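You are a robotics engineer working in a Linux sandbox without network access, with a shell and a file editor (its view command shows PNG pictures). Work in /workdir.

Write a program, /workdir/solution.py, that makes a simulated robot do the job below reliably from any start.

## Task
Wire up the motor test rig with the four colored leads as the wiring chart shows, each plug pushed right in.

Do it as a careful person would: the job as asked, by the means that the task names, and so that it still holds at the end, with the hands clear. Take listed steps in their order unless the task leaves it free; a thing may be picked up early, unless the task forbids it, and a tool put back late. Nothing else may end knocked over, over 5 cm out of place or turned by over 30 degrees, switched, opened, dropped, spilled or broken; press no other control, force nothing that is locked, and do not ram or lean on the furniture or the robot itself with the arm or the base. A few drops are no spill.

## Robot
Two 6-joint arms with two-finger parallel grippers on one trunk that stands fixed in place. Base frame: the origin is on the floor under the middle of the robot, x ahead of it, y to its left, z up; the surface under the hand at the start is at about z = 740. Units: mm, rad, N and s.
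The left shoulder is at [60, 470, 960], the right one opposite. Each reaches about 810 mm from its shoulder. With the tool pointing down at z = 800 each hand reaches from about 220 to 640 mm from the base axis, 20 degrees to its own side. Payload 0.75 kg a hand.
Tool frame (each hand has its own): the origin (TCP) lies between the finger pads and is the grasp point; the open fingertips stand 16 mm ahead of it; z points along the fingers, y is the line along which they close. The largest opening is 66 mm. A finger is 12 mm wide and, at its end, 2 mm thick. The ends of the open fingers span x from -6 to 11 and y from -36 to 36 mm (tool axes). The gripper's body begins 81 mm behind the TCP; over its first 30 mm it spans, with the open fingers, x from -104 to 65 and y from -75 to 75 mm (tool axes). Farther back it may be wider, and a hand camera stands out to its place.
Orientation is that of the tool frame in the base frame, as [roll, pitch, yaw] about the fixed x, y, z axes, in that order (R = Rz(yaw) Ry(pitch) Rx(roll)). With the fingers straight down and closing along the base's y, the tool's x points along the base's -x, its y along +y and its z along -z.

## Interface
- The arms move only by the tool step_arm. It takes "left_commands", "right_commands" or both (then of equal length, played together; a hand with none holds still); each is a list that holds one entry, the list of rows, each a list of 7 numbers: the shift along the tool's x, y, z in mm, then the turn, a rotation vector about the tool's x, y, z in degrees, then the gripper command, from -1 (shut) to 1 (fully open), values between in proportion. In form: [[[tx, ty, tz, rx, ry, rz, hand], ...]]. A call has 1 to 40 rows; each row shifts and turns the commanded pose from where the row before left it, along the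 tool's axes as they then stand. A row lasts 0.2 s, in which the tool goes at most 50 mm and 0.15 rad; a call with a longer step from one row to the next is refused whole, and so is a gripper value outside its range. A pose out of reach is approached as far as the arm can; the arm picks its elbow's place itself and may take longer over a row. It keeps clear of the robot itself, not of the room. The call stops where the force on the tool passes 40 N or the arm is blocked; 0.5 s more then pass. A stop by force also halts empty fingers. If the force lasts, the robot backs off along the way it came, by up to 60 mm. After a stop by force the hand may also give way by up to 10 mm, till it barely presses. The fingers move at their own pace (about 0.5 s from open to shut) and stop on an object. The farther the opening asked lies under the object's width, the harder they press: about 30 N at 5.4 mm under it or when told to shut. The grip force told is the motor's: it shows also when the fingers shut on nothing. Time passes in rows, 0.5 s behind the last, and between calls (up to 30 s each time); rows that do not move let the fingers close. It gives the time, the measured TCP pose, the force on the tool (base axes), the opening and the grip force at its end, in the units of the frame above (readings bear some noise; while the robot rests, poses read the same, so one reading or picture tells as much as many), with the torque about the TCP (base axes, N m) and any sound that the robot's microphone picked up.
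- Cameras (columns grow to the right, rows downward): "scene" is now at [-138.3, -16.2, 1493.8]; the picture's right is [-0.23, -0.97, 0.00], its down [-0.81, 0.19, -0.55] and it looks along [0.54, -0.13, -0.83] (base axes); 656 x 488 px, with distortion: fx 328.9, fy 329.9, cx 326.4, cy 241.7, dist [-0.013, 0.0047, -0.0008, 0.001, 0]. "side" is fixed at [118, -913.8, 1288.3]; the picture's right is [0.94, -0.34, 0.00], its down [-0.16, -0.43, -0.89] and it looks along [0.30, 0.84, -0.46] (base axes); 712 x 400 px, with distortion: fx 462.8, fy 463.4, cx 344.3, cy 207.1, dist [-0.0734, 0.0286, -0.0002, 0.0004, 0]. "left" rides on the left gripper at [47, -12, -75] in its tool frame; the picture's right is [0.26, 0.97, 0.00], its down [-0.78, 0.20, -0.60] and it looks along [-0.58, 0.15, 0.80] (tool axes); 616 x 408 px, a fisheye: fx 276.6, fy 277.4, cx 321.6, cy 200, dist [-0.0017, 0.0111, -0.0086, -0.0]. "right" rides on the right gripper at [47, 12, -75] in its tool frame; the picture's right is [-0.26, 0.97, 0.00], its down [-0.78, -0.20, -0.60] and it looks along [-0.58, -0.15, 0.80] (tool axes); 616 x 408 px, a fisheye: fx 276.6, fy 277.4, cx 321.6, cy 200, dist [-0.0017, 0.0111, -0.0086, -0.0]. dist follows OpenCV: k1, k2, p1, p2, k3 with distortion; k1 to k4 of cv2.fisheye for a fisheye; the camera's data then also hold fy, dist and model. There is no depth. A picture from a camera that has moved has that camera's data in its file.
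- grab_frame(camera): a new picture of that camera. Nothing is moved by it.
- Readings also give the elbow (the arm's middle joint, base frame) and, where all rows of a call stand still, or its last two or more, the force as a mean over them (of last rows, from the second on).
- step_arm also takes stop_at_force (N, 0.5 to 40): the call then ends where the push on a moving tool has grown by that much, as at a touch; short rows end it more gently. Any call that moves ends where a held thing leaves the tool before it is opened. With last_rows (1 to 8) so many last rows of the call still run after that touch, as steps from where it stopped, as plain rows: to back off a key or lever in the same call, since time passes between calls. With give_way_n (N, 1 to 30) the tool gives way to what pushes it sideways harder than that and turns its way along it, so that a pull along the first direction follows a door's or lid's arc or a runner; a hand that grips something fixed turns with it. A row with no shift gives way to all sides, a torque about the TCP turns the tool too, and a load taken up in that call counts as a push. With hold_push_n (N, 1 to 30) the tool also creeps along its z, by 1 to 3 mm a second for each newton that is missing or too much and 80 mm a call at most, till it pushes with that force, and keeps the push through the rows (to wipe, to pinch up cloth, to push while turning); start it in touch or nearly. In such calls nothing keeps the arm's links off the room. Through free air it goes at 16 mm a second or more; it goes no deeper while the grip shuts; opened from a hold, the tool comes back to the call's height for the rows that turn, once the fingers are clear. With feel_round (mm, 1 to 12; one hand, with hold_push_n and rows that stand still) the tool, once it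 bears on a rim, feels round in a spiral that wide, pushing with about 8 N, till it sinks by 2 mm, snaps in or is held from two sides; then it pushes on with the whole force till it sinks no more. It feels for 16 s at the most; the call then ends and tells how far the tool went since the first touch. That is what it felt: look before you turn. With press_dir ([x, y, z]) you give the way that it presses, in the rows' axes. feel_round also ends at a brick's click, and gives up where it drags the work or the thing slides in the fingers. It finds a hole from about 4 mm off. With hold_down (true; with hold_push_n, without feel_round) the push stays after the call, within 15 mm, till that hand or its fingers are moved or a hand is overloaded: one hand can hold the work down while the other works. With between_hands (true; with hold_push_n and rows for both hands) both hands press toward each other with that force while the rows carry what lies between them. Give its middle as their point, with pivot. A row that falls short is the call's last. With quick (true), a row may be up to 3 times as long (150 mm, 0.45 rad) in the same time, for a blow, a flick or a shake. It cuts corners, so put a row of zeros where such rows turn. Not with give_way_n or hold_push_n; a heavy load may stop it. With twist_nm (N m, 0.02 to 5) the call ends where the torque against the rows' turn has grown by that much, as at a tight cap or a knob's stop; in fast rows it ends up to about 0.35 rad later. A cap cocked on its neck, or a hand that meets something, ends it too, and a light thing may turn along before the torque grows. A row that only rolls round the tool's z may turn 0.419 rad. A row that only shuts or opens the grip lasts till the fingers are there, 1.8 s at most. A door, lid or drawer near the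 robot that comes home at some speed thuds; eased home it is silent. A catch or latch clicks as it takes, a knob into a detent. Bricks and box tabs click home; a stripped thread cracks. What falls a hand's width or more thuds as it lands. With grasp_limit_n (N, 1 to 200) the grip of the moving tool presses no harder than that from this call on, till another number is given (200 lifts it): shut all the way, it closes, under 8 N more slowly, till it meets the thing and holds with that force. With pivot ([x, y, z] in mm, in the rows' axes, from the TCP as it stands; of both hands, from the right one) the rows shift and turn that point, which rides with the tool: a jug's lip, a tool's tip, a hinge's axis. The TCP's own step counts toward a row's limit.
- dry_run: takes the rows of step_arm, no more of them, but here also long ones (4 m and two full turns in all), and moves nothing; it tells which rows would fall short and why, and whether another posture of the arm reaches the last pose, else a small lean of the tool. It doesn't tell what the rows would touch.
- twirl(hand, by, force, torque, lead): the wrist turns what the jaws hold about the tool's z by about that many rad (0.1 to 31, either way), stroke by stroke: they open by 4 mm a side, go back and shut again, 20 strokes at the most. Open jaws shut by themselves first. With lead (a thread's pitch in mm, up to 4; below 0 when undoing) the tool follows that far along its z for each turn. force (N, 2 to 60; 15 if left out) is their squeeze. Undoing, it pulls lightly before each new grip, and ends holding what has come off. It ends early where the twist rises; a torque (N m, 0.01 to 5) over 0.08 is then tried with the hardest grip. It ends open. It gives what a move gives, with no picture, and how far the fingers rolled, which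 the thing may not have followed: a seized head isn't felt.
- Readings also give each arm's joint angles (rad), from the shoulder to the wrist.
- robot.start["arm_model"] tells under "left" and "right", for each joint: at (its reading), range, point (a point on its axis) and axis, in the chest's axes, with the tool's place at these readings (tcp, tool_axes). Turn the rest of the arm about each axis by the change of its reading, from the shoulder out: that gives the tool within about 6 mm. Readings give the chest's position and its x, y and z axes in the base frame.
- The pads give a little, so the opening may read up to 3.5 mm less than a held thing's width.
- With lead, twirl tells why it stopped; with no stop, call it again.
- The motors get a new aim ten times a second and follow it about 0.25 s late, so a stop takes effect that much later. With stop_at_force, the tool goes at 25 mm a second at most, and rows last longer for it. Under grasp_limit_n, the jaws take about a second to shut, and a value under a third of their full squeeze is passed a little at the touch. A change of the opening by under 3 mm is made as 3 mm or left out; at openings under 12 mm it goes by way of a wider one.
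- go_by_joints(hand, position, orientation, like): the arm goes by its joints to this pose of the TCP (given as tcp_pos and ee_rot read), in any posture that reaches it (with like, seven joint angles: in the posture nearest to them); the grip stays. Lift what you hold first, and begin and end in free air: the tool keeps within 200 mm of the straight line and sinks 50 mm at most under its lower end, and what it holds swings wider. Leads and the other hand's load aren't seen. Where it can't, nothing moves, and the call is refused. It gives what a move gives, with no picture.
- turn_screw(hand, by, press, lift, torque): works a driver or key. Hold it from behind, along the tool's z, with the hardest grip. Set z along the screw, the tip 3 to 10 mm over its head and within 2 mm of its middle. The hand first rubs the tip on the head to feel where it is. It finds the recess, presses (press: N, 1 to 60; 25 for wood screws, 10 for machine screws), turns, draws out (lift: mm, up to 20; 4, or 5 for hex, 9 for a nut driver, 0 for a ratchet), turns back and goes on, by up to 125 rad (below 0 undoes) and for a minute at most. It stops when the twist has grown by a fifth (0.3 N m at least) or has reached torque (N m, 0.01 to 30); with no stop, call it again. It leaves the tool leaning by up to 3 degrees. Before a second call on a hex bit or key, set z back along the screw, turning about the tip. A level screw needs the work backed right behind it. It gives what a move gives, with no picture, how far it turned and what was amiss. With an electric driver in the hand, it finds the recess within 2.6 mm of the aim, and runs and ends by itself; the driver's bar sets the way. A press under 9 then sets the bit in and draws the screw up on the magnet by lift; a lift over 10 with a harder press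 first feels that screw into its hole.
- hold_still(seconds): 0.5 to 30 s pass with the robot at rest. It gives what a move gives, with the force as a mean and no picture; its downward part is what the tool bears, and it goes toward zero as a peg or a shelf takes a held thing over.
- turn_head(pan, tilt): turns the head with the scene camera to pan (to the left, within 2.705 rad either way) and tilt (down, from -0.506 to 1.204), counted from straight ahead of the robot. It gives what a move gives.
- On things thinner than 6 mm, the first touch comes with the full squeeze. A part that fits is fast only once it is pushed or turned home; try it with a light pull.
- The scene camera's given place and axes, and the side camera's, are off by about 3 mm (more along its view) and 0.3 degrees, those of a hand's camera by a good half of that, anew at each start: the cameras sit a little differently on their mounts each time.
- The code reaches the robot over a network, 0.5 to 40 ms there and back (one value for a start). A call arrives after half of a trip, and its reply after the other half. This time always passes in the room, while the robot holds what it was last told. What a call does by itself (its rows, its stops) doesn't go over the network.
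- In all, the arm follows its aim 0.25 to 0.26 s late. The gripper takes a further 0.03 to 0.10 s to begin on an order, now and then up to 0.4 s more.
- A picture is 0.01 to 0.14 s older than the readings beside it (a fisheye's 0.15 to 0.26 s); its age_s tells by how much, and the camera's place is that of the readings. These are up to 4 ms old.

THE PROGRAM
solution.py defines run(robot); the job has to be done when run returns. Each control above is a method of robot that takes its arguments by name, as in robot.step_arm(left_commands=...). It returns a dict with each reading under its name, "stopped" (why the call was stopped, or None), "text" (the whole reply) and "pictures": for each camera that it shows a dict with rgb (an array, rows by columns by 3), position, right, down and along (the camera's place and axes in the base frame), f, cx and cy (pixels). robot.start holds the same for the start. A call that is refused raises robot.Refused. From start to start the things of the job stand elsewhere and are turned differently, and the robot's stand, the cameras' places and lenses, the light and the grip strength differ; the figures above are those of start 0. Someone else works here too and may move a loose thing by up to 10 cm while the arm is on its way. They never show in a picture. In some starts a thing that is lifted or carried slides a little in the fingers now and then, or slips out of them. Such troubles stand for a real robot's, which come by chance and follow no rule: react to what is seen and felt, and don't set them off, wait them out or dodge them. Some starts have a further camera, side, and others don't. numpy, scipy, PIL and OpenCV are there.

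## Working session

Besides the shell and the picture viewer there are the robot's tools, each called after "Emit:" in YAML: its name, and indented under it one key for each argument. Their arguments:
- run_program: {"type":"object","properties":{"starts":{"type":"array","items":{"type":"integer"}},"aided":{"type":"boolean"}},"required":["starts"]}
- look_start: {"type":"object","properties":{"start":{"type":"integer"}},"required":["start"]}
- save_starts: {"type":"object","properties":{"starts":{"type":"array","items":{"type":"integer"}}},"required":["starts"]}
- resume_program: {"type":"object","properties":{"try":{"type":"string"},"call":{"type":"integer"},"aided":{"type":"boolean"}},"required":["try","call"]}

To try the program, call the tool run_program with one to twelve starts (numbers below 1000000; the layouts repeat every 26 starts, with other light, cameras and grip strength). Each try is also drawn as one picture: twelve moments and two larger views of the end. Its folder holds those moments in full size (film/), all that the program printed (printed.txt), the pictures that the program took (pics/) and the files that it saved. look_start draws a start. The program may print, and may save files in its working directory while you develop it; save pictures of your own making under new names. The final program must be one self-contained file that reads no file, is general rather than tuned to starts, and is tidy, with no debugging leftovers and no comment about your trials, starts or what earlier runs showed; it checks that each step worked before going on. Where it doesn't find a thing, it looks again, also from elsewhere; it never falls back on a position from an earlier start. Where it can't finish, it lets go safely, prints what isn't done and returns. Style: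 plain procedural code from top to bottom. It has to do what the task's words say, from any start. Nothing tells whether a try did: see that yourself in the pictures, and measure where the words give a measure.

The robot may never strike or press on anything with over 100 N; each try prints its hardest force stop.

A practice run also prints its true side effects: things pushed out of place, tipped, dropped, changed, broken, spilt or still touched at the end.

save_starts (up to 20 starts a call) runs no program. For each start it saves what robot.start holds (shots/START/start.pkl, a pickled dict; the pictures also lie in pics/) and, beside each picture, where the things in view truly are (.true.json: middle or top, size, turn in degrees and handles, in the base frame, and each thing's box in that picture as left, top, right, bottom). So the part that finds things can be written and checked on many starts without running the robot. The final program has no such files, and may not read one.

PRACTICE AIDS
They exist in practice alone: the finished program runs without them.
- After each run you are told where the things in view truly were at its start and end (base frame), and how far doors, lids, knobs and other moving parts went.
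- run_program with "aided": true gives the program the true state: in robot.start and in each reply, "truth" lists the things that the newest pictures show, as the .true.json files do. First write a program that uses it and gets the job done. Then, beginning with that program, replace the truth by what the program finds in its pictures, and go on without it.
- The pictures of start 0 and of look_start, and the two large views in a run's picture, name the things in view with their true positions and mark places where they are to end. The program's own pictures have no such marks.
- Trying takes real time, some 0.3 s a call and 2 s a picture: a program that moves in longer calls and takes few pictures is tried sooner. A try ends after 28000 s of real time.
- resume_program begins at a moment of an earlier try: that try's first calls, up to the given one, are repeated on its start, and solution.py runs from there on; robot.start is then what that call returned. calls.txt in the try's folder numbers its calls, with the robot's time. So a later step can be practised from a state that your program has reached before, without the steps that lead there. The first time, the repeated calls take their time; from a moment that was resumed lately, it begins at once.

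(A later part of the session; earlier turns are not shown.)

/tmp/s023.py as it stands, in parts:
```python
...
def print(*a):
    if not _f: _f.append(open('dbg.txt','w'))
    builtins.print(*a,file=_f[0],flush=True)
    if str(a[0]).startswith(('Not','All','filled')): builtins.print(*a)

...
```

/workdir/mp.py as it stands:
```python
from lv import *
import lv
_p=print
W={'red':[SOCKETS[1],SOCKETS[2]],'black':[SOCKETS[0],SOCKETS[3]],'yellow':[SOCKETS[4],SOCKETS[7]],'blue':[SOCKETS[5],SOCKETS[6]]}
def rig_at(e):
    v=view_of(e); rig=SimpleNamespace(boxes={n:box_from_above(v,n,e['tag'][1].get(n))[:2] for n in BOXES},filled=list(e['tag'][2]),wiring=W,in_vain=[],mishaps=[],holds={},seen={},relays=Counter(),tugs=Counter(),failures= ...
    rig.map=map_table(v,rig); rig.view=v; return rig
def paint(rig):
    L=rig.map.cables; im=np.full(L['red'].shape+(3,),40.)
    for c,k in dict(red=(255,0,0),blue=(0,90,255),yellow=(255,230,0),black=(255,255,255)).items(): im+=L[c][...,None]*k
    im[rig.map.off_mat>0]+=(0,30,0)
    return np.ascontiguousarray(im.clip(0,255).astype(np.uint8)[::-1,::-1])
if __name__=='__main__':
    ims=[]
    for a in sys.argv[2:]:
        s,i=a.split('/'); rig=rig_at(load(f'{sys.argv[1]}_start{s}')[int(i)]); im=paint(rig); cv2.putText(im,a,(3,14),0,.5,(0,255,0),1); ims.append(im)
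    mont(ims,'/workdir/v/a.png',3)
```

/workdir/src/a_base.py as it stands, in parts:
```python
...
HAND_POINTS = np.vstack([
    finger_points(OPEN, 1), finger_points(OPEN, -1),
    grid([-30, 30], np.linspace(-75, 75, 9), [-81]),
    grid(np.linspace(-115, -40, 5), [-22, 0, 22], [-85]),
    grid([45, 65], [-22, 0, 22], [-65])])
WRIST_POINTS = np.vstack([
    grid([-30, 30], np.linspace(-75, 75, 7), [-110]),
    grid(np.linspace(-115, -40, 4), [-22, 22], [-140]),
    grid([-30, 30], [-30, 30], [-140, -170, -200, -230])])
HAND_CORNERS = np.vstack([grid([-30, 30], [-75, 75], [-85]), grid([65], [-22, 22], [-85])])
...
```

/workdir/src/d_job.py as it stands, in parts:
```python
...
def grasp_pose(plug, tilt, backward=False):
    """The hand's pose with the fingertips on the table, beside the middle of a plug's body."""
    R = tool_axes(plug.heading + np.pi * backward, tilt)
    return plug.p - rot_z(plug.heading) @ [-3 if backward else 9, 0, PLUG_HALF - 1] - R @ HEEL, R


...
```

```bash
cd /workdir && cat lv.py && python lv.py 038_start43 | tail -40; grep -n -E '^(==|RESULT| plan|   table|   down|   grip|   in the way)' runs/038_start43/dbg.txt | tail -70
```

```text
"log viewer: python lv.py RUN idx,idx.. [zoom]  (re-runs the vision of each logged look and draws it)"
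import sys,glob,builtins
exec(''.join(open('/workdir/src/'+f).read() for f in('a_base.py','b_arm.py','c_see.py','d_job.py')))
from mont import mont
MOUNTS=pickle.load(open('/workdir/mounts.pkl','rb'))
def load(run):
    L=pickle.load(open(f'/workdir/runs/{run}/log.pkl','rb'))[1]; s=int(run.split('start')[1])
    for e in L:
        if 'mount' not in e: e['mount']=MOUNTS.get((s,e['camera']))
    return L
def view_of(e): return make_view(SimpleNamespace(reply=e['reply'],arms={e['camera']:SimpleNamespace(camera=e['mount'])}),e['camera'],e['picture'])
def redo(e):
    v=view_of(e); t=e['tag']; o=None
    if t[0] in('hover','near'): o=plug_on_table(v,t[1],t[2],50 if t[0]=='hover' else 20)
    if t[0]=='held': o=plug_in_hand(v,t[1],t[2])
    if t[0]=='box': o=box_from_hand(v,t[1][0],*t[2],[])
    if t[0] in('socket','home'): h=plug_in_hand(v,t[1],t[5]); tcp,T=v['tool']; o=h,socket_from_hand(v,t[2],t[3],t[4],(tcp+T@h[0][0],T@h[0][1]),t[6] if len(t)>6 else 6)
    if t[0]=='again': o=socket_from_hand(v,t[2],t[3],t[4],t[5],8)
    if t[0]=='check':
        p,Q,s=box_from_hand(v,t[2][0],*t[3],[t[2]]); o=gap_at_socket(v,t[1],p+Q@socket_offset(t[2]),Q)
    return v,o
def draw(v,k,crop=None,dots=True):
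    g=min(2.2,190/np.percentile(v['image'],85)); im=cv2.resize(np.clip(v['image']*g,0,255).astype(np.uint8),None,fx=k,fy=k,interpolation=cv2.INTER_CUBIC)
    if dots:
      for c in cv2.findContours((v['clear']>.5).astype(np.uint8),cv2.RETR_LIST,cv2.CHAIN_APPROX_SIMPLE)[0]: cv2.polylines(im,[((c+.5)*k).astype(np.int32)],True,(0,200,255),1)
      for d in v.get('dbg',[]):
        for u,w,r in zip(d['u'],d['w0'],d['r']): cv2.circle(im,(int(round((u[0]+.5)*k-.5)),int(round((u[1]+.5)*k-.5))),1 if k>=2 else 0,(0,255,0) if w>.3 and abs(r)<1 else (255,0,255),-1)
    if crop: im=im[int(crop[1]*k):int(crop[3]*k),int(crop[0]*k):int(crop[2]*k)]
    return np.ascontiguousarray(im)
if __name__=='__main__':
    L=load(sys.argv[1])
    if len(sys.argv)==2: print(' '.join(f"{i}:{e['tag'][0]}" for i,e in enumerate(L))); sys.exit()
    mode=sys.argv[3] if len(sys.argv)>3 else 'f'; ims=[]
    for i in eval('list(np.r_['+sys.argv[2]+'])'):
        e=L[i]; v,o=redo(e); x=305 if e['camera']=='left' else 325
        if mode[0]=='f': im=draw(v,1,None,mode[-1]!='n')
        elif mode[0]=='s': im=draw(v,2,(130,190,530,400),mode[-1]!='n')
        elif mode[0]=='m': im=draw(v,2,(200,20,440,260),mode[-1]!='n')
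        else: im=draw(v,3,(x-50,70,x+50,240),mode[-1]!='n')
        sh=' %.2f %.2f'%(o[0][1],o[1][2]) if e['tag'][0] in('socket','home') else ' %.2f'%o[-1] if e['tag'][0] in('held','box','check') else ''
        cv2.putText(im,f"{i} {e['tag'][0]}"+sh,(3,14),0,.5,(255,255,0),1); ims.append(im)
    mont(ims,'/workdir/v/a.png',min(len(ims),dict(f=3,m=4,z=6,s=2)[mode[0]]))
0:survey 1:hover 2:near 3:near 4:box 5:socket 6:socket 7:socket 8:check 9:survey 10:hover 11:near 12:near 13:box 14:socket 15:socket 16:socket 17:check 18:survey 19:hover 20:near 21:near 22:box 23:socket 24:socket 25:socket 26:check 27:survey 28:hover 29:near 30:near 31:box 32:socket 33:socket 34:socket 35:check 36:survey 37:hover 38:survey 39:hover 40:survey 41:cable 42:cable 43:cable 44:survey 45:hover 46:near 47:near 48:survey 49:hover 50:near 51:near 52:survey 53:hover 54:near 55:near 56:survey 57:cable 58:cable 59:cable 60:survey 61:hover 62:near 63:near 64:survey 65:hover 66:near 67:near 68:survey 69:hover 70:near 71:near 72:box 73:socket 74:socket 75:socket 76:check 77:survey 78:hover 79:near 80:near 81:box 82:socket 83:socket 84:socket 85:check 86:survey 87:hover 88:hover 89:hover 90:near 91:near 92:survey 93:hover 94:near 95:near 96:survey 97:hover 98:hover 99:hover 100:near 101:near
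154:RESULT not taken
155:== black 575 [(array([ 372., -132.]), -10, 1.2), (array([258.,  64.]), 70, 1.01)]
156: plan right [ 236.  -122.   745.5] -10 tilt 0.25 False None (array([310. , -40. , 745.5]), -10) -5.3
160:   down [-6.7  3.8 39.5] -9.5 [-0.6 -0.4  1.8] 2.3
161:   grip 0.0 25.6 [-3.9 -0.4  9.8] [-0.5 -1.5  1.5]
162:RESULT tug True
163:== black 616 [(array([ 372., -132.]), -10, 1.21), (array([258.,  64.]), 70, 1.02)]
164: plan left [258.   64.  745.5] 70 tilt 0.45 False ('supply', '-') 0 0.6
165:   table black ['[249.4  56.6 749. ] 74 m2.11 s0.64']
166:   table black ['[253.   55.3 750.3] 72 m2.33 s0.62']
167:   table black ['[253.1  51.9 751.3] 71 m2.43 s0.60']
168:   down [-0.4 -2.4 14.2] 5.5 [  1.7 -11.3  11.5] 5
169:   grip 0.0 25.8 [-0.6  0.2  0.1] [0.2 2.6 1.9]
170:RESULT not taken
171:== yellow 645 [(array([360., 270.]), 20, 1.18), (array([394., 188.]), 20, 1.17)]
172: plan left [394.  188.  745.5] 20 tilt 0.25 False ('motor', 'M2') (array([290. , -72. , 745.5]), -60) 4.7
173:   table yellow ['[386.5 190.7 744.9] 24 m2.98 s1.00', '[351.7 275.5 742.2] 22 m2.47 s0.96']
174:   table yellow ['[392.6 192.9 744.1] 24 m3.05 s1.00']
175:   table yellow ['[395.3 193.1 743.7] 24 m3.04 s0.95']
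176:   down [ 0.9 -0.1  0.7] -2.0 [-4.8  4.9  9. ] 2.5
177:   grip 9.9 33.2 [ 1.8 -2.3  5.5] [-0.5  0.6 -0.4]
178:RESULT relay
179:   down [ 1.3 -0.4  6.2] 2.0 [-2.6  7.4  8.1] 4.2
180:== yellow 688 [(array([286., -78.]), -60, 1.19), (array([348., 194.]), 40, 1.17)]
181: plan right [286.  -78.  745.5] -60 tilt 0.45 False ('motor', 'M2') 0 0.8
182:   table yellow ['[295.  -74.6 751.4] -61 m3.00 s1.00']
183:   table yellow ['[292.8 -76.2 747.7] -61 m3.11 s0.93']
184:   table yellow ['[291.1 -75.5 747.6] -60 m2.96 s0.76']
185:   down [-0.2 -1.1 -1.6] -4.5 [-1.5 -3.   6.7] 1.4
186:   grip 9.9 32.7 [ 0.3  0.4 -0.6] [-2.2 -5.7  1.6]
206:RESULT in M2
207:== yellow 783 [(array([274., -88.]), 90, 1.16)]
208: plan right [274.  -88.  745.5] 90 tilt 0.45 False ('controller', 'OUT A') 0 4.0
209:   table yellow ['[274.8 -87.7 736.8] 98 m3.02 s0.98']
210:   table yellow ['[271.3 -85.9 737.9] 99 m3.09 s0.96']
211:   table yellow ['[270.6 -86.2 739.6] 99 m3.07 s0.93']
212:   down [-1.5 -0.2  2. ] 0.5 [-4.6 -5.2  6.3] 2.7
213:   grip 9.9 33.0 [-0.1 -0.2 -0.1] [-1.5 -2.8  2.7]
221:   down [ 0.8 -0.5  3.4] -4.0 [-0.1 -0.2  6.2] 2.1
231:RESULT in OUT A
232:== black 893 [(array([258.,  64.]), 70, 0.91), (array([ 344., -126.]), -10, 0.69)]
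233: plan right [ 344.  -126.   745.5] -10 tilt 0.45 False ('controller', 'IN-') 0 3.7
234:   table black ['[ 362.9 -121.5  744.1] -174 m1.84 s0.52', '[ 360.1 -129.6  749.7] -126 m1.33 s0.46', '[ 366.7 -131.8  740.4] 45 m1.51 s0.54']
235: plan right [ 362.9 -121.5  745.5] -174 tilt 0.35 False ('controller', 'IN-') 0.15 4.6
236:   table black ['[ 380.3 -139.5  743.6] -11 m2.41 s0.91']
237: plan right [ 380.3 -139.5  745.5] -11 tilt 0.45 False ('controller', 'IN-') 0 3.7
238:   table black ['[ 368.2 -130.1  740.1] 52 m2.01 s0.53', '[ 376.9 -127.   751.7] -10 m2.40 s0.85']
239:   table black ['[ 373.3 -126.3  750.5] -9 m2.52 s0.80']
240:   table black ['[ 372.3 -126.4  749.2] -9 m2.45 s0.73', '[ 369.1 -115.4  750.1] 41 m1.74 s0.42']
241:   in the way 88
242:RESULT not taken
243:== black 925 [(array([258.,  64.]), 70, 0.9), (array([ 344., -126.]), -10, 0.71)]
244: plan left [258.   64.  745.5] 70 tilt 0.45 False ('supply', '-') 0 0.6
245:   table black ['[248.5  53.8 751.2] 73 m1.96 s0.53']
246:   table black ['[252.8  52.2 751.6] 77 m2.23 s0.56']
247:   table black ['[255.6  54.7 751.6] 77 m2.41 s0.56']
248:   down [ 0.5 -2.  14.1] 5.5 [ 1.1 -6.7 10.3] 5
249:   grip 0.0 25.9 [-0.2  0.2  0.7] [-2.6  8.9  1.9]
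250:RESULT not taken
251:== black 955 [(array([258.,  64.]), 70, 0.9), (array([ 344., -126.]), -10, 0.7)]
252: plan right [ 344.  -126.   745.5] -10 tilt 0.45 False ('controller', 'IN-') 0 3.7
253:   table black ['[ 381.9 -127.3  731.6] 46 m2.33 s0.85', '[ 357.1 -123.2  746.1] -6 m1.87 s0.40']
254: plan right [ 381.9 -127.3  745.5] 46 tilt 0.35 False ('controller', 'IN-') 0.15 5.4
255:   table black ['[ 379.4 -130.8  738.9] -11 m2.39 s0.73', '[ 351.4 -141.8  744.1] 71 m1.55 s0.55']
256: plan right [ 379.4 -130.8  745.5] -11 tilt 0.45 False ('controller', 'IN-') 0 3.7
257:   table black ['[ 367.9 -130.3  741.8] 57 m1.97 s0.49', '[ 376.9 -127.   751.5] -10 m2.36 s0.84']
258:   table black ['[ 372.6 -126.2  751.2] -9 m2.53 s0.78']
259:   table black ['[ 371.6 -126.1  749.9] -9 m2.50 s0.76']
260:   in the way 85
261:RESULT not taken
```

```bash
cd /workdir && python lv.py 038_start43 49,50,51,61,62,63 fn 2>&1 | tail; sed -n 140,154p runs/038_start43/dbg.txt | cut -c1-250
```

```text
   table black ['[249.8  56.4 750.5] 74 m2.12 s0.67']
   table black ['[252.1  52.6 751.2] 72 m2.41 s0.69']
   table black ['[252.9  50.3 751.8] 72 m2.56 s0.67']
   table black ['[249.4  56.6 749. ] 74 m2.11 s0.64']
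   table black ['[253.   55.3 750.3] 72 m2.33 s0.62']
   table black ['[253.1  51.9 751.3] 71 m2.43 s0.60']
 plan left [258.   64.  745.5] 70 tilt 0.45 False ('supply', '-') 0 0.6
   table black ['[249.8  56.4 750.5] 74 m2.12 s0.67']
   table black ['[252.1  52.6 751.2] 72 m2.41 s0.69']
   table black ['[252.9  50.3 751.8] 72 m2.56 s0.67']
   down [ 0.2 -0.7 14.1] -2.0 [-2.1  3.1  8.1] 5
   grip 0.0 25.9 [ 0.2  0.6 -0.3] [-0.6  2.8  3.2]
RESULT not taken
== black 544 [(array([ 372., -132.]), -10, 1.21), (array([258.,  64.]), 70, 1.01)]
 plan left [258.   64.  745.5] 70 tilt 0.45 False ('supply', '-') 0 0.6
   table black ['[250.1  58.7 749.3] 74 m2.15 s0.68']
   table black ['[256.3  66.1 750.8] 73 m2.72 s0.98']
   table black ['[258.6  67.5 750.1] 74 m2.70 s0.84']
   down [ 0.5 -1.9 15.5] 5.5 [-2.5  6.9 10.3] 5
   grip 0.0 26.3 [-0.4  0.2 -0.2] [-2.7  7.   3. ]
RESULT not taken
```

View /workdir/v/a.png

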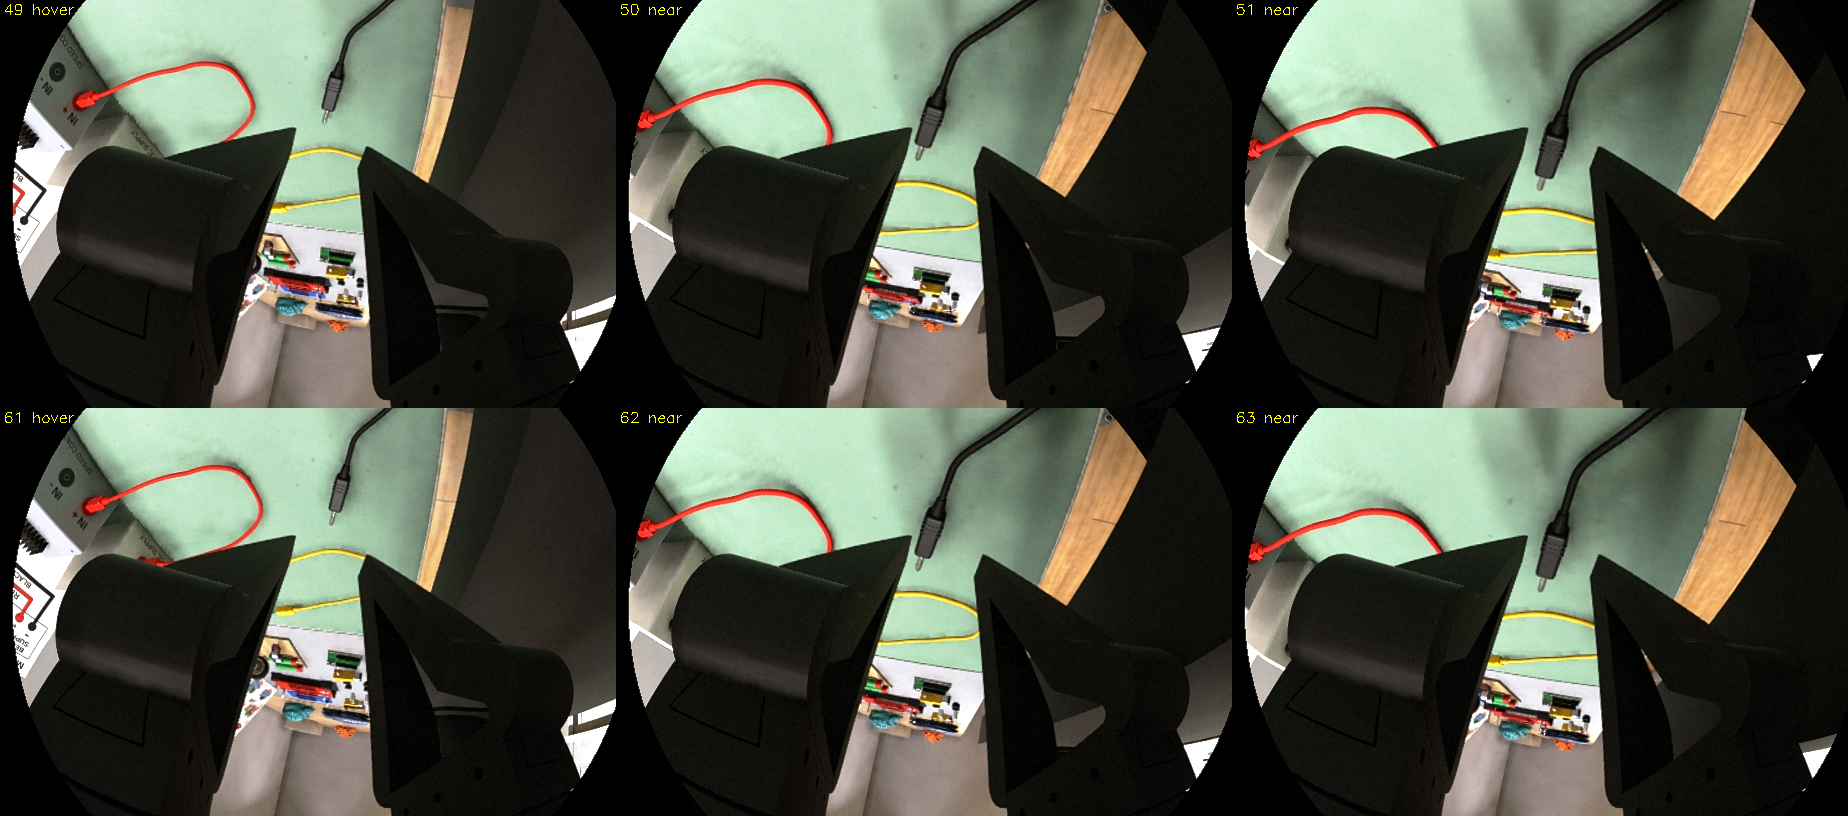

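```bash
cd /workdir && cat > tk.py <<'E'
"trunk distance of all touch-downs in given runs"
import sys,glob,re
exec(''.join(open('/workdir/src/'+f).read() for f in('a_base.py','b_arm.py','c_see.py','d_job.py')))
rows=[]
for d in sorted(sum([glob.glob('runs/%s_start*'%r) for r in sys.argv[1:]],[])):
    plan=None;tab=None
    try: lines=open(d+'/dbg.txt').read().split('\n')
    except: continue
    for l in lines:
        if l.startswith(' plan'):
            m=re.match(r' plan (\w+) \[(.*?)\] (-?\d+) tilt (\S+) (\w+)',l); plan=(m[1],np.array(m[2].split(),float),int(m[3]),float(m[4]),m[5]=='True'); tab=None
        elif l.startswith(('   table','   cable')) and '[' in l[12:] and "'" in l:
            c=re.findall(r"'\[(.*?)\] (-?\d+) [ms](\S+?)[ ']",l)
            if c:
                c=max(c,key=lambda c:float(c[2])); tab=(np.array(c[0].split(),float),int(c[1]))
        elif l.startswith('   down') and plan and tab:
            m=re.match(r'   down \[(.*?)\] (\S+) \[(.*?)\]',l); dz=np.array(m[1].split(),float)
            p,R=grasp_pose(SimpleNamespace(p=tab[0],heading=np.radians(tab[1])),plan[3],plan[4])
            p=p+dz
            pts=p+np.vstack([HAND_POINTS,WRIST_POINTS])@R.T
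            C=p+HAND_CORNERS@R.T
            k=np.argmin(C[:,0])
            rows.append((C[k,0],d[5:],plan[0],tab[0],tab[1],plan[3],dz,float(m[2]),C[k],pts[np.argmin(pts[:,0])]))
            plan=None
rows.sort(key=lambda r:r[0])
for r in rows[:25]: print(r[1],r[2],r[3],r[4],r[5],'dz',r[6],r[7],'corner',r[8],'rear',r[9])
E
python tk.py 035 038
```

```text
038_start37 left [239.   77.  733.5] 38 0.45 dz [-39.1 -28.3  91.3] -9.5 corner [ 97.1  63.6 902.1] rear [  75.1  -10.7 1032.7]
038_start37 left [244.8  81.  729.4] 38 0.45 dz [-34.3 -24.5  84.7] -9.5 corner [107.7  71.4 891.4] rear [  85.7   -2.9 1022. ]
038_start43 right [ 232.  -118.   745.5] -20 0.25 dz [-6.7  3.8 39.5] -9.5 corner [ 134.9 -104.7  864.5] rear [ 130.3 -111.5 1013.7]
038_start34 right [261.2 -40.9 750.5] -26 0.45 dz [-9.9  7.  26.4] -9.5 corner [148.8  -8.4 839. ] rear [116.9  -1.7 984.8]
038_start31 left [241.  -26.  745.5] -60 0.12 dz [-0.  -1.   6.1] -9.5 corner [155.1 -28.2 844.9] rear [153.6 -25.6 869.7]
038_start34 right [262.  -37.4 745.8] -37 0.45 dz [-3.6  1.3 13.5] -9.5 corner [155.9 -52.8 836.6] rear [132.6  21.1 967.2]
038_start34 right [262.  -37.6 745.6] -37 0.45 dz [-3.5  0.5 13.8] -9.5 corner [156.  -53.8 836.7] rear [132.7  20.1 967.3]
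038_start43 left [253.1  51.9 751.3] 71 0.45 dz [-0.4 -2.4 14.2] 5.5 corner [158.4   6.  842.8] rear [154.9  -4.3 865.3]
038_start46 left [257.9  74.3 742.2] 66 0.45 dz [-1.3 -5.9 22.5] 5.5 corner [158.9  33.3 842. ] rear [154.4  23.3 864.5]
038_start46 left [257.9  74.  742.2] 66 0.45 dz [-1.  -6.2 22.3] 5.5 corner [159.2  32.7 841.8] rear [154.7  22.7 864.3]
038_start43 left [252.9  50.3 751.8] 72 0.45 dz [ 0.2 -0.7 14.1] -2.0 corner [159.6   4.5 843.2] rear [156.2  -5.9 865.7]
038_start34 left [264.   64.7 746.7] 45 0.45 dz [-0.3 -1.  13.5] -9.5 corner [159.9  65.9 837.5] rear [147.1 -10.5 968.1]
038_start34 left [267.9  69.2 743.2] 45 0.45 dz [-4.2 -2.4 16.7] -9.5 corner [159.9  69.  837.2] rear [147.1  -7.4 967.8]
038_start34 left [265.8  67.7 744.3] 44 0.45 dz [-2.1 -1.4 15.2] -9.5 corner [159.9  70.3 836.8] rear [145.8  -5.8 967.4]
038_start43 left [255.6  54.7 751.6] 77 0.45 dz [ 0.5 -2.  14.1] 5.5 corner [166.9  -0.4 843. ] rear [164.4 -11.  865.5]
038_start43 left [258.6  67.5 750.1] 74 0.45 dz [ 0.5 -1.9 15.5] 5.5 corner [167.2  17.2 842.9] rear [164.2   6.8 865.4]
038_start31 right [266.8 -61.1 744.8] -65 0.45 dz [ 0.7 -0.1  6.4] -9.5 corner [169.2 -27.8 828.5] rear [164.6 -17.9 851. ]
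038_start31 right [266.8 -60.5 744.8] -65 0.45 dz [ 1.3 -0.6  5.7] -9.5 corner [169.8 -27.7 827.8] rear [165.2 -17.8 850.3]
035_start1 right [270.  -10.3 743.5] -55 0.35 dz [ 0.2 -0.3  0.1] -4.5 corner [172.4  -1.7 826.8] rear [167.5   5.3 850.3]
038_start31 left [265.6  37.3 747.3] -64 0.25 dz [ 0.1 -1.2 -0.4] -2.0 corner [174.5  52.1 835.1] rear [171.8  57.6 859.3]
038_start46 right [268.2 -49.5 744.3] -69 0.35 dz [ 0.2  0.4 -0.8] -2.0 corner [175.7 -16.8 826.7] rear [172.6  -8.8 850.2]
038_start40 left [280.2  82.6 749.2] 55 0.45 dz [ 0.2  0.4 -5.8] -9.5 corner [177.8  67.2 820.7] rear [171.5  58.3 843.2]
038_start46 left [250.   34.  745.5] -110 0.25 dz [ 0.6 -0.2  4.9] 3.0 corner [178.8  55.9 853.4] rear [178.5  55.  849.5]
035_start9 left [270.   -4.1 743.5] -71 0.25 dz [0.1 1.  1.8] 0.5 corner [181.5  23.9 833.5] rear [179.5  29.7 857.7]
038_start28 left [285.8  70.1 748.5] 41 0.45 dz [ 0.3  0.3 -4.6] -7.0 corner [182.7  79.9 821.2] rear [164.6   4.5 951.8]
```

```bash
cd /workdir && sed -n 112,140p runs/038_start43/dbg.txt | cut -c1-250; for s in 28 31 34 36 44 46; do echo "--- $s"; grep -E '^(RESULT|== (inspect|final))' runs/038_start$s/dbg.txt | sed 's/RESULT //' | tr '\n' ';'; echo; done
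```

```text
   check OUT B gap 0.1 1.0
RESULT in OUT B
== black 412 [(array([ 420., -124.]), 10, 1.21), (array([ 386., -222.]), 0, 0.7)]
 plan right [ 386.  -222.   745.5] 0 tilt 0.25 False ('supply', '-') (array([290. ,  72. , 745.5]), 30) 4.4
   table black ['[ 390.8 -221.1  748.1] 3 m2.20 s0.49', '[ 422.2 -126.3  746. ] 13 m2.34 s1.00']
RESULT no approach
== black 421 [(array([ 420., -124.]), 10, 1.21), (array([ 376., -218.]), 10, 0.67)]
 plan right [ 376.  -218.   745.5] 10 tilt 0.25 False ('supply', '-') (array([266. ,  72. , 745.5]), 30) 4.2
   table black ['[ 397.3 -220.   745.3] -1 m2.20 s0.51', '[ 425.1 -123.2  740. ] 13 m2.41 s1.00']
RESULT no approach
== black 430 [(array([ 420., -124.]), 10, 1.22), (array([ 386., -222.]), 0, 0.68)]
 plan right [ 332.  -224.   745.5] -180 tilt 0.25 False None (array([ 250. , -300. ,  745.5]), -180) -5.3
   cable black ['[ 334.  -236.   745.5] -180 s0.75', '[ 380.  -232.   745.5] -170 s0.64']
   cable black ['[ 334.  -234.   745.5] -180 s0.79', '[ 304.  -233.   745.5] -180 s0.37']
   cable black ['[ 334.  -233.   745.5] -180 s0.82', '[ 304.  -232.   745.5] -180 s0.39']
   down [ 1.6  1.6 -2.4] -4.5 [ 0.5 -0.4  9.9] 2.4
   grip 2.0 33.0 [-0.2  0.1 -0.9] [-3.7 -2.8  2.1]
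RESULT tug True
== black 470 [(array([ 382., -144.]), 20, 1.23), (array([ 332., -298.]), -10, 1.15)]
 plan right [ 332.  -298.   745.5] -10 tilt 0.12 False ('supply', '-') (array([266. ,  48. , 745.5]), 0) 4.5
   table black ['[ 336.1 -303.9  747.9] -5 m2.41 s1.00']
   table black ['[ 333.1 -301.3  747.1] -4 m2.82 s1.00']
   table black ['[ 333.  -299.9  745. ] -4 m3.00 s0.91']
   down [-0.4  0.1 -0.8] -2.0 [-3.5  0.  16. ] 2.8
   grip 9.9 33.2 [-0.7  0.4 -0.4] [-0.3  1.4  5.8]
RESULT relay
   down [0.5 0.8 1.3] -3.0 [ -4.  -12.4   8.2] 2.0
== black 511 [(array([ 372., -132.]), -10, 1.2), (array([258.,  64.]), 70, 1.0)]
 plan left [258.   64.  745.5] 70 tilt 0.45 False ('supply', '-') 0 0.6
--- 28
in OUT B;in M1;in IN+;in +;relay;in M2;in OUT A;relay;in -;not taken;not taken;tug True;in IN-;== final 942;
--- 31
in +;in IN+;in OUT B;in M1;not taken;relay;in -;in IN-;relay;not taken;not taken;tug True;relay;in M2;in OUT A;== final 1047;
--- 34
in IN+;not in False;in +;in M1;in OUT B;relay;not taken;not taken;relay;not taken;in OUT A;in M2;relay;not taken;not taken;relay;not taken;in IN-;in -;== final 1184;
--- 36
in M1;in OUT B;not in True;in +;in IN+;not taken;relay;in M2;in OUT A;relay;in -;in IN-;== final 937;
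--- 44
in OUT B;in M1;in IN+;in +;tug True;no approach;no approach;tug True;in M2;in OUT A;relay;in -;in IN-;== final 940;
--- 46
in OUT B;in M1;in +;in IN+;relay;in M2;in OUT A;not taken;relay;not taken;not taken;not taken;no approach;tug True;not in True;not in True;in -;in IN-;== final 1159;
```

```bash
cd /workdir && cat sh.py | head -30; awk '/RESULT in IN\+/{c++} c==1' runs/038_start34/dbg.txt | head -45 | cut -c1-220
```

```text
"condensed log: python sh.py RUN S [t0 t1]"
import sys,re
L=open(f'runs/{sys.argv[1]}_start{sys.argv[2]}/dbg.txt').read().split('\n'); t0,t1=(map(float,sys.argv[3:5]) if len(sys.argv)>4 else (0,1e9)); on=t0==0
for l in L:
    if l.startswith('=='):
        m=re.search(r' (\d+)( \[|$)',l)
        if m: on=t0<=int(m[1])<=t1
    if on and not l.startswith(('     push','   kind','mount','   chart')) and 'heard: snap' not in l:
        l=re.sub(r'array|np.float64','',l); l=re.sub(r' +',' ',l).replace('[ ','[').replace(' ]',']')
        if l.startswith(' in'): l=re.sub(r'(-?[\d.]+:-?\d+ )+(-?[\d.]+:-?\d+ )',r'\2',l)
        print(l[:190])
RESULT in IN+
== red 122 [(array([402., 154.]), 0, 1.1)]
 plan left [402.  154.  745.5] 0 tilt 0.62 False ('supply', '+') 0 1.9
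   table red ['[391.6 158.1 747. ] 6 m2.84 s0.93']
   table red ['[394.5 160.2 744.1] 5 m3.01 s0.95']
   table red ['[395.9 160.9 743.6] 5 m2.92 s0.85']
   down [-0.1 -0.4 -0.1] -2.0 [-5.2  6.2  7. ] 2.8
   grip 10.0 27.2 [ 0.3  1.  -0.6] [ 0.4 -1.4  3.4]
   ! left 146 ['heard: thud', 'stopped in row 5 (left hand): the held thing left the tool; the commanded pose is now the measured one']
RESULT not in False
== red 153 [(array([462., 150.]), 0, 1.14)]
 plan left [462.  150.  745.5] 0 tilt 0.62 False ('supply', '+') 0 1.9
   table red ['[451.3 151.7 746.4] 1 m3.02 s0.98']
   table red ['[451.4 153.7 745.3] 1 m3.14 s1.00']
   table red ['[452.6 154.5 744.2] 1 m3.07 s0.96']
   down [ 1.1 -1.1 -0.4] -4.5 [-7.6  5.9  9.3] 2.5
   grip 10.0 27.2 [-0.4 -0.6  0.2] [-2.7  3.8  2.5]
   path left -0.18 -0.16 240 0.4
   box + [-1.7 -0.  -1.6] [-3.8 -0.4  3.7] 0.92
   socket moved [-1.7 14.9 -3.3] 1.0 tip [-30.2  -0.5  38.9] 0.74 at [-65.8 -27.2   3.8]
   socket moved [ 1.8 -3.2  2.7] 0.99 tip [-30.4  -0.6  39. ] 0.75 at [-22.6  -0.5  -2.5]
   socket moved [ 0.4 -1.4  0.1] 0.98 tip [-30.3  -0.8  38.4] 0.74 at [-9.1  1.   0.5]
     in [0. 0.] [-3.8  0.1  0.6] 2.2:-1 2.7:-2 4.1:-5 4.4:-5 [ 4.4 -2.   0. ] T [ 6.2  0.9 -0.5] y1 p1 box[549 206]3
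     push 5 [ 5.  -2.1  0.4] [-5.6  0.6 -4.1] T [6.2 0.3 0.5] y0 p1 box[549 206]3
     push 7 [ 8.3 -2.   1.5] [-2.9 -2.6 -6.6] T [10.2  0.1  0. ] y0 p0 box[549 206]3
     push 7 [10.4 -2.2  1.8] [-5.3 -0.7 -3.8] T [12.2  0.   0. ] y0 p0 box[549 206]3
     push 7 [11.2 -2.6  1.3] [-7.1  0.2 -3.6] T [12.2  0.5  0. ] y1 p0 box[549 206]3
     push 9 [12.  -2.4  1.3] [-10.4   1.2  -1.9] T [13.2  0.5 -0.5] y1 p-1 box[549 206]3
     push 11 [12.7 -2.4  1.5] [-13.9   3.5  -2.3] T [13.2  0.5  0. ] y1 p0 box[549 206]3
     push 13 [13.6 -2.6  1.4] [-16.    2.7  -2.5] T [14.2  0.4 -0.5] y1 p-1 box[549 206]3
   ! left 222 ['heard: snap']
     push 15 [18.  -2.4  2.1] [-11.6  -1.1  -4.2] T [18.2  0.2 -0.5] y1 p-1 box[549 206]3
   box + [-1.3  1.4 -0.6] [-3.7 -0.7  3.8] 0.93
   check + gap 0.2 1.0
RESULT in +
== blue 231 [(array([430.,  -4.]), -20, 1.1), (array([390., -86.]), -30, 1.08)]
 plan right [390.  -86.  745.5] -30 tilt 0.45 False ('motor', 'M1') 0 0.5
   table blue ['[387.2 -73.1 747. ] -27 m2.94 s1.00', '[431.6   7.6 744.2] -26 m1.87 s0.96', '[434.8   6.  744.5] 156 m1.18 s0.70']
   table blue ['[387.7 -74.6 744.9] -27 m3.08 s0.95']
   table blue ['[386.4 -74.3 745.6] -26 m3.09 s0.95']
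   down [ 0.3  1.2 -0.1] -4.5 [-6.5 -9.6  7.6] 1.7
   grip 10.0 27.2 [1.3 2.2 0.3] [-2.  -3.6  2.1]
   path right -0.0 -0.01 185 None
   box M1 [ 0.9 10.  -0.4] [-2.1 -1.3 -1.8] 0.83
   socket moved [-3.1 -0.2  0. ] 0.97 tip [-31.2  -0.3  30.2] 0.93 at [-67.1  13.    0. ]
```

```bash
cd /workdir && awk '/RESULT in OUT B/{c++} c==1' runs/038_start36/dbg.txt | head -60 | cut -c1-220
```

```text
RESULT in OUT B
 box controller [487.3  34.8 740. ] 0 0.92
== red 201 [(array([352., 146.]), 10, 1.13), (array([376.,  60.]), 10, 1.12)]
 plan left [352.  146.  745.5] 10 tilt 0.62 False ('supply', '+') 0 1.9
   table red ['[342.8 130.  746.4] 10 m2.93 s1.00']
   table red ['[342.3 132.5 744.4] 10 m3.07 s0.95']
   table red ['[342.4 134.7 743.1] 10 m3.06 s0.93']
   down [ 0.3 -1.3  0. ] -2.0 [-2.1 -0.6  9.5] 2.8
   grip 9.9 25.5 [ 0.5 -0.6 -0. ] [-2.1  3.7  2.9]
   box + [  0.2 -14.1   3.7] [-2.  -1.8 -3.9] 0.85
   socket moved [-10.7   0.6 -10.2] 1.0 tip [-26.1  -0.3  38.7] 0.87 at [-59.2 -13.7   7.5]
   strained
RESULT not in True
   down [ 0.9 -0.6  0.1] -3.0 [-4.3  3.6  6.2] 2.7
== red 252 [(array([446., 128.]), -20, 1.11), (array([380.,  60.]), -30, 1.09)]
 plan left [446.  128.  745.5] -20 tilt 0.62 False ('supply', '+') 0 3.2
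   table red ['[430.  112.7 752.1] -27 m2.86 s0.96']
   table red ['[427.4 116.3 749.7] -27 m3.11 s1.00']
   table red ['[427.8 117.7 746.2] -28 m3.08 s0.95']
   down [ 0.9 -1.4 -2.2] -7.0 [-1.8  1.4  9. ] 3.7
   grip 9.9 25.5 [-0.  -1.9 -0.6] [-2.6  3.5  3.7]
   box + [  0.3 -14.    3.5] [-1.9 -1.8 -3.7] 0.84
   socket moved [-9.8  0.3 -9.7] 1.0 tip [-27.6  -0.2  36.2] 0.92 at [-59.8 -15.2  11.7]
   socket moved [0.1 1.5 2.2] 1.0 tip [-27.7  -0.3  36. ] 0.93 at [-21.3  -3.9  -2.5]
   socket moved [ 0.2 -0.1  1.5] 1.0 tip [-27.8  -0.2  36.1] 0.95 at [-8.8 -0.3 -1.5]
     in [0. 0.] [-4.4 -0.3 -1. ] 1.4:-2 1.6:-10 [ 1.6  0.1 -1.3] T [ 0.5  1.  -1. ] y2 p2 box[544 238]0
     push 5 [ 4.1 -0.1  0.5] [-1.4 -1.  -5.9] T [3.5 0.5 0. ] y1 p2 box[544 238]0
     push 7 [6.1 0.2 0.5] [-5.8 -1.3 -3.6] T [5.5 0.5 0. ] y1 p2 box[544 238]0
     push 7 [7.1 0.4 0.4] [-7.7  0.2 -4.2] T [6.5 0.5 0. ] y1 p2 box[544 238]0
     push 9 [11.1  0.6  2.2] [-0.2 -2.4 -7.1] T [10.5  0.5  0. ] y1 p0 box[544 238]0
     push 9 [12.8  0.7  1.8] [-9.5 -0.8 -2. ] T [11.5  0.5  0. ] y1 p0 box[544 238]0
     push 9 [13.5  0.8  2.3] [-11.2   0.9  -1.9] T [11.5  0.5  0. ] y1 p0 box[544 238]0
     push 11 [14.3  1.   2.5] [-13.6  -0.3  -1.8] T [12.5  1.  -0.5] y2 p-1 box[544 238]0
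     push 13 [15.4  0.9  2.5] [-14.2   0.2  -2.4] T [12.5  1.  -0.5] y2 p-1 box[544 238]0
     push 13 [16.2  1.3  2.4] [-12.5  -0.8  -2.3] T [13.5  0.  -0.5] y2 p-1 box[544 238]0
     push 15 [16.9  1.1  2.2] [-15.7  -1.2  -3.4] T [13.5  0.  -0.5] y2 p-1 box[544 238]0
     push 17 [18.9  0.3  2.2] [-15.9  -0.9  -3.8] T [13.1  0.9 -0.5] y1 p-1 box[545 237]1
     push 17 [20.5 -0.8  2.5] [-15.1  -0.7  -3.3] T [14.1 -0.6 -0.5] y2 p-1 box[545 237]1
   ! left 338 ['heard: snap']
     push 17 [24.8 -0.8  2.7] [-8.7 -3.5 -7. ] T [17.1  0.3  0.5] y2 p-1 box[546 236]1
   box + [  2.8 -18.1   3.9] [-1.9 -1.8 -1.9] 0.97
   check + gap 0.2 1.0
RESULT in +
== red 348 [(array([386.,  60.]), -50, 1.09)]
 plan left [386.   60.  745.5] -50 tilt 0.35 False ('controller', 'IN+') 0 3.0
   table red ['[387.6  51.3 752.6] -54 m2.89 s1.00']
   table red ['[384.9  54.4 752. ] -54 m3.11 s1.00']
   table red ['[383.8  54.3 750.7] -54 m3.14 s1.00']
   down [ 0.3  1.  -2.6] -4.5 [-3.8  5.1  8. ] 2.2
   grip 9.9 25.9 [-1.  -0.1 -0.6] [ 0.4 -0.8  3.3]
   box IN+ [  3.6 -11.3   6.5] [-1.1 -4.  -1.4] 0.9
   socket moved [-7.7 -2.8 -3.1] 1.0 tip [-31.1  -0.3  23.2] 0.91 at [-65.4 -10.3   4.7]
   socket moved [0.3 3.1 1.8] 1.0 tip [-30.9  -0.5  21.3] 0.96 at [-22.9  -7.   -0.5]
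   socket moved [0.8 1.9 0.5] 1.0 tip [-30.9  -0.5  20.6] 0.93 at [-8.6 -1.9  0.4]
     in [0. 0.] [-3.1  0.5 -0. ] 2.1:-0 4.2:-2 4.8:-2 6.5:-4 7.4:-6 [ 7.4  0.5 -0.8] T [ 5.7 -0.5 -0.5] y2 p-1 box[555  38]-1
     push 5 [ 9.5  0.8 -0.3] [-7.3  4.6 -0.6] T [ 8.8 -1.   0. ] y1 p0 box[555  38]-1
   down [0.3 1.5 4.4] -1.5 [-1.7 -0.6  5.9] 2.1
   hold 2.5 38 [0.5 1.9 3.6] [-0.7 -1.2 26.4] 0.75
     push 7 [12.9  1.3 -0.8] [-11.5   5.4  -1.1] T [11.8 -0.9  0. ] y1 p0 box[555  38]-1
     push 7 [13.9  1.3 -0.9] [-12.4   4.5   0.4] T [12.7 -0.9 -0.5] y1 p-1 box[555  38]-1
```

```bash
cd /workdir && cat pt.py | head -40; awk '/RESULT tug True/{c++} c==1' runs/038_start46/dbg.txt | head -70 | cut -c1-200 | grep -v 'push'
```

```text
"planner smoke test on logged surveys: python pt.py RUN S.."
from mp import *
import time, io, contextlib, multiprocessing as mpr
def one(s):
    run=f'{sys.argv[1]}_start{s}'; L=load(run); model=pickle.load(open(f'runs/{run}/log.pkl','rb'))[0]
    st={'arm_model':model,'chest axes':np.eye(3),'chest position':np.array(L[0]['reply']['chest position'])}
    bot=SimpleNamespace(arms={h:make_arm(st,h) for h in HANDS}); o=[]; last=None
    for i,e in enumerate(L):
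        if e['tag'][0]!='survey' or len(e['tag'][2])==8: continue
        t0=time.time()
        with contextlib.redirect_stdout(io.StringIO()):
            rig=rig_at(e); t1=time.time()
            loose={c:loose_plugs(rig,c) for c in W if free_sockets(rig,c)}; c=choose_lead(rig,loose); plugs=loose[c]
            if any(may_take(rig,c,p) for p in plugs):
                sockets=free_sockets(rig,c)
                way,far=max((np.linalg.norm(q.p-socket_pose(rig,k)[0]),k) for q in plugs for k in sockets); afar=len(sockets)==2 and way>LEAD+35
                m=plan_move(bot,rig,c,plugs,{k:ways_to_plug_in(bot,rig,k) for k in ([far] if afar else sockets)}); kind=''
            else: m=plan_tug(bot,rig,c,plugs); kind='TUG'
        d='NONE' if not m else '%s(%d,%d,%d)'%(m.hand[0]+'b'*m.backward,*m.target.p[:2],np.degrees(m.target.heading))+('>(%d,%d,%d)'%(*m.lay_at.p[:2],np.degrees(m.lay_at.heading)) if m.lay_at else m.socket[1])+'c%.0f'%m.cost
        o.append(f'{i}/{len(rig.filled)}:{c[:3]}{kind} {d} {time.time()-t0:.0f}s')
    return f'{s}: '+' | '.join(o)
with mpr.Pool(2) as P:
    for r in P.imap(one,sys.argv[2:]): print(r,flush=True)
RESULT tug True
== black 817 [(array([366.,  64.]), 60, 0.86), (array([342.,  24.]), -120, 0.6)]
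 plan left [366.   64.  745.5] 60 tilt 0.35 False ('supply', '-') 0 1.7
   table black ['[351.7  41.9 750. ] 59 m1.63 s0.68', '[352.7  44.8 740.9] -128 m1.10 s0.63']
 plan right [351.7  41.9 745.5] 59 tilt 0.45 False ('controller', 'IN-') 0.3 3.4
   table black ['[359.2  44.7 751. ] 58 m2.28 s0.75', '[355.9  44.2 745.9] -120 m1.86 s0.55']
   table black ['[358.4  44.4 751. ] 57 m2.45 s0.73', '[359.5  46.1 749.6] -113 m1.47 s0.54']
   table black ['[355.5  42.3 753.3] 58 m2.41 s0.63', '[359.5  47.5 750.2] -114 m1.48 s0.48']
   down [ 0.8  1.4 -8.5] -9.5 [0.5 0.7 3.3] 1.2
   grip 9.8 28.1 [0.3 0.3 0.1] [0.7 0.2 2. ]
   box IN- [ 2.2 -5.1  0.7] [-0.6 -2.6  0.2] 0.7
   socket moved [-2.7  1.2  0.4] 1.0 tip [-27.3  -0.5  32.4] 0.44 at [-67.9  11.9  -3.2]
   socket moved [-1.5 -0.4  0.1] 0.47 tip [-27.3  -0.5  32.4] 0.55 at [-21.8   3.7  -0.7]
   socket moved [ 1.3 -0.1 -0.2] 1.0 tip [-19.1   1.3  35.4] 0.52 at [-76.3  20.6  -7.3]
   socket moved [-3.1 -1.9 -1.9] 0.26 tip [-19.1   1.3  35.4] 0.49 at [-21.5   2.1  -0.2]
   socket moved [20.6 -8.  -0.9] 0.2 tip [-21.2  -1.   41.4] 0.61 at [-64.4  11.9  -3.5]
   socket moved [-17.7   2.9   3.5] 0.24 tip [-21.7  -1.2  43. ] 0.55 at [-68.7  13.6  -0.4]
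   socket moved [-14.4   3.6   1.5] 0.31 tip [-20.8  -1.   41.1] 0.59 at [-71.5  18.7   0.5]
RESULT not in True
   down [-0.5  0.2 -0.8] -3.0 [-2.5 -2.5  7. ] 1.6
== black 900 [(array([ 350., -180.]), -50, 1.12), (array([458.,  34.]), 10, 1.08)]
 plan left [458.   34.  745.5] 10 tilt 0.55 False ('supply', '-') 0 6.1
   table black ['[442.9  21.7 739.8] 8 m2.84 s1.00']
   table black ['[447.2  24.6 739.6] 8 m3.00 s0.98']
   table black ['[449.1  25.6 740.5] 8 m2.93 s0.95']
   down [ 0.4 -0.9  3.6] 0.5 [-6.2  8.4  5.5] 2.0
   grip 10.1 27.7 [ 1.2  0.2 -0.6] [-4.6  6.8  2.3]
   draw 220 303.1436017358175 0.4
   box - [ -7.2 -10.8  -3.7] [-2.3  1.7  1.2] 0.86
   socket moved [ 2.4  9.  -3.3] 0.95 tip [-26.7  -0.8  36.3] 0.69 at [-73.3 -24.9  -0.4]
   socket moved [1.8 0.3 2.4] 1.0 tip [-26.7  -0.8  36.3] 0.75 at [-23.   -2.4  -3.6]
   socket moved [-0.1 -0.4  0.4] 0.98 tip [-26.7  -0.8  36.3] 0.36 at [-8.5 -0.3 -0.1]
   socket moved [-0.3  0.6 -0.6] 1.0 tip [-26.7  -0.8  36.3] 0.55 at [-21.1  -3.2   0.4]
   socket moved [ 0.5 -0.7  0.6] 0.95 tip [-26.7  -0.8  36.3] 0.34 at [-7.7  0.8 -0.9]
   socket moved [-0.5  0.7 -0.6] 1.0 tip [-26.7  -0.8  36.3] 0.46 at [-21.7  -3.2   2.1]
   socket moved [ 0.5 -0.7  0.9] 0.97 tip [-26.7  -0.8  36.3] 0.29 at [-8.1  0.1 -0.7]
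RESULT not in True
   down [ 2.7 -0.6 -1.9] -5.5 [-7.6  4.1 10.2] 2.3
== black 971 [(array([446., 242.]), 0, 1.17), (array([262.,  54.]), -90, 1.04)]
 plan left [446.  242.  745.5] 0 tilt 0.45 False ('supply', '-') 0 1.0
   table black ['[437.2 230.2 744.2] -1 m2.94 s1.00']
   table black ['[439.6 233.8 743.3] -1 m3.06 s0.96']
   table black ['[440.7 234.6 743.7] -1 m3.10 s0.96']
   down [ 0.5 -1.2  1.1] -2.0 [-6.1  3.6  9.1] 3.1
   grip 10.1 28.0 [ 0.1  0.1 -0.1] [-2.2  1.9  2.5]
   path left -0.05 -0.06 85 0.0
   box - [ -6.5 -11.8  -2.9] [-2.4  1.7  1.6] 0.78
   socket moved [ 1.9  8.1 -2.9] 0.99 tip [-31.7  -0.7  32.7] 0.7 at [-69.3 -23.4   2.3]
   socket moved [ 1.5 -0.7  2.9] 1.0 tip [-31.7  -0.7  32.7] 0.72 at [-23.2  -1.6  -3.6]
   socket moved [-0.  -0.4  0.4] 1.0 tip [-31.7  -0.7  32.7] 0.65 at [-8.3  0.7  0. ]
     in [0. 0.] [-3.7 -0.6 -0.1] 1.3:-2 1.7:-2 4.5:-4 5.2:-6 [ 5.2 -0.9 -0.8] T [5.3 0.4 0. ] y1 p2 box[563 213]6
   ! left 1043 ['heard: snap']
   box - [-5.7 -9.8 -2.9] [-2.6  1.9  0.4] 0.82
   check - gap 0.2 0.85
RESULT in -
== black 1052 [(array([278.,  50.]), -90, 1.11)]
 plan left [278.   50.  745.5] -90 tilt 0.45 False ('controller', 'IN-') 0 3.0
   table black ['[281.4  33.9 753.6] -94 m2.83 s1.00']
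   table black ['[281.5  37.7 753.8] -94 m2.96 s1.00']
   table black ['[282.2  40.2 754.2] -94 m2.85 s0.93']
   down [ 0.2 -0.4 -3.2] -4.5 [-3.6  6.1  6.2] 2.8
```

```bash
cd /workdir && python lv.py 038_start46 | tr ' ' '\n' | tail -42 | tr '\n' ' '; cat pick2.py | head -30
```

```text
95:socket 96:socket 97:socket 98:survey 99:hover 100:near 101:near 102:box 103:socket 104:socket 105:socket 106:socket 107:socket 108:socket 109:socket 110:survey 111:hover 112:near 113:near 114:box 115:socket 116:socket 117:socket 118:check 119:survey 120:hover 121:near 122:near 123:box 124:socket 125:socket 126:socket 127:check 128:survey 129:check 130:check 131:check 132:check 133:check 134:check 135:check 136:check "python pick2.py MODE RUN/S/i ..  zoomed views of the held plug (n = no dots)"
from lv import *
from aim import true_error
ims=[]; mode=sys.argv[1]
for a in sys.argv[2:]:
    r,s,i=a.split('/'); e=load(f'{r}_start{s}')[int(i)]
    v,o=redo(e); x=305 if e['camera']=='left' else 325
    for dots in ((False,True) if mode=='b' else (mode!='n',)):
        im=draw(v,3,(x-45,110,x+45,290),dots); cv2.putText(im,a,(3,14),0,.5,(255,255,0),1); ims.append(im)
mont(ims,'/workdir/v/a.png',6)
```

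```bash
cd /workdir && python lv.py 038_start46 85,86,87,88,89,90,91,92,94 f 2>&1 | tail -3; cp v/a.png v/b.png; python pick2.py b 038/46/103 038/46/104 038/46/105 038/46/107 038/46/116 038/46/117
```

```text
   table black ['[359.2  44.7 751. ] 58 m2.28 s0.75', '[355.9  44.2 745.9] -120 m1.86 s0.55']
   table black ['[358.4  44.4 751. ] 57 m2.45 s0.73', '[359.5  46.1 749.6] -113 m1.47 s0.54']
   table black ['[355.5  42.3 753.3] 58 m2.41 s0.63', '[359.5  47.5 750.2] -114 m1.48 s0.48']
```

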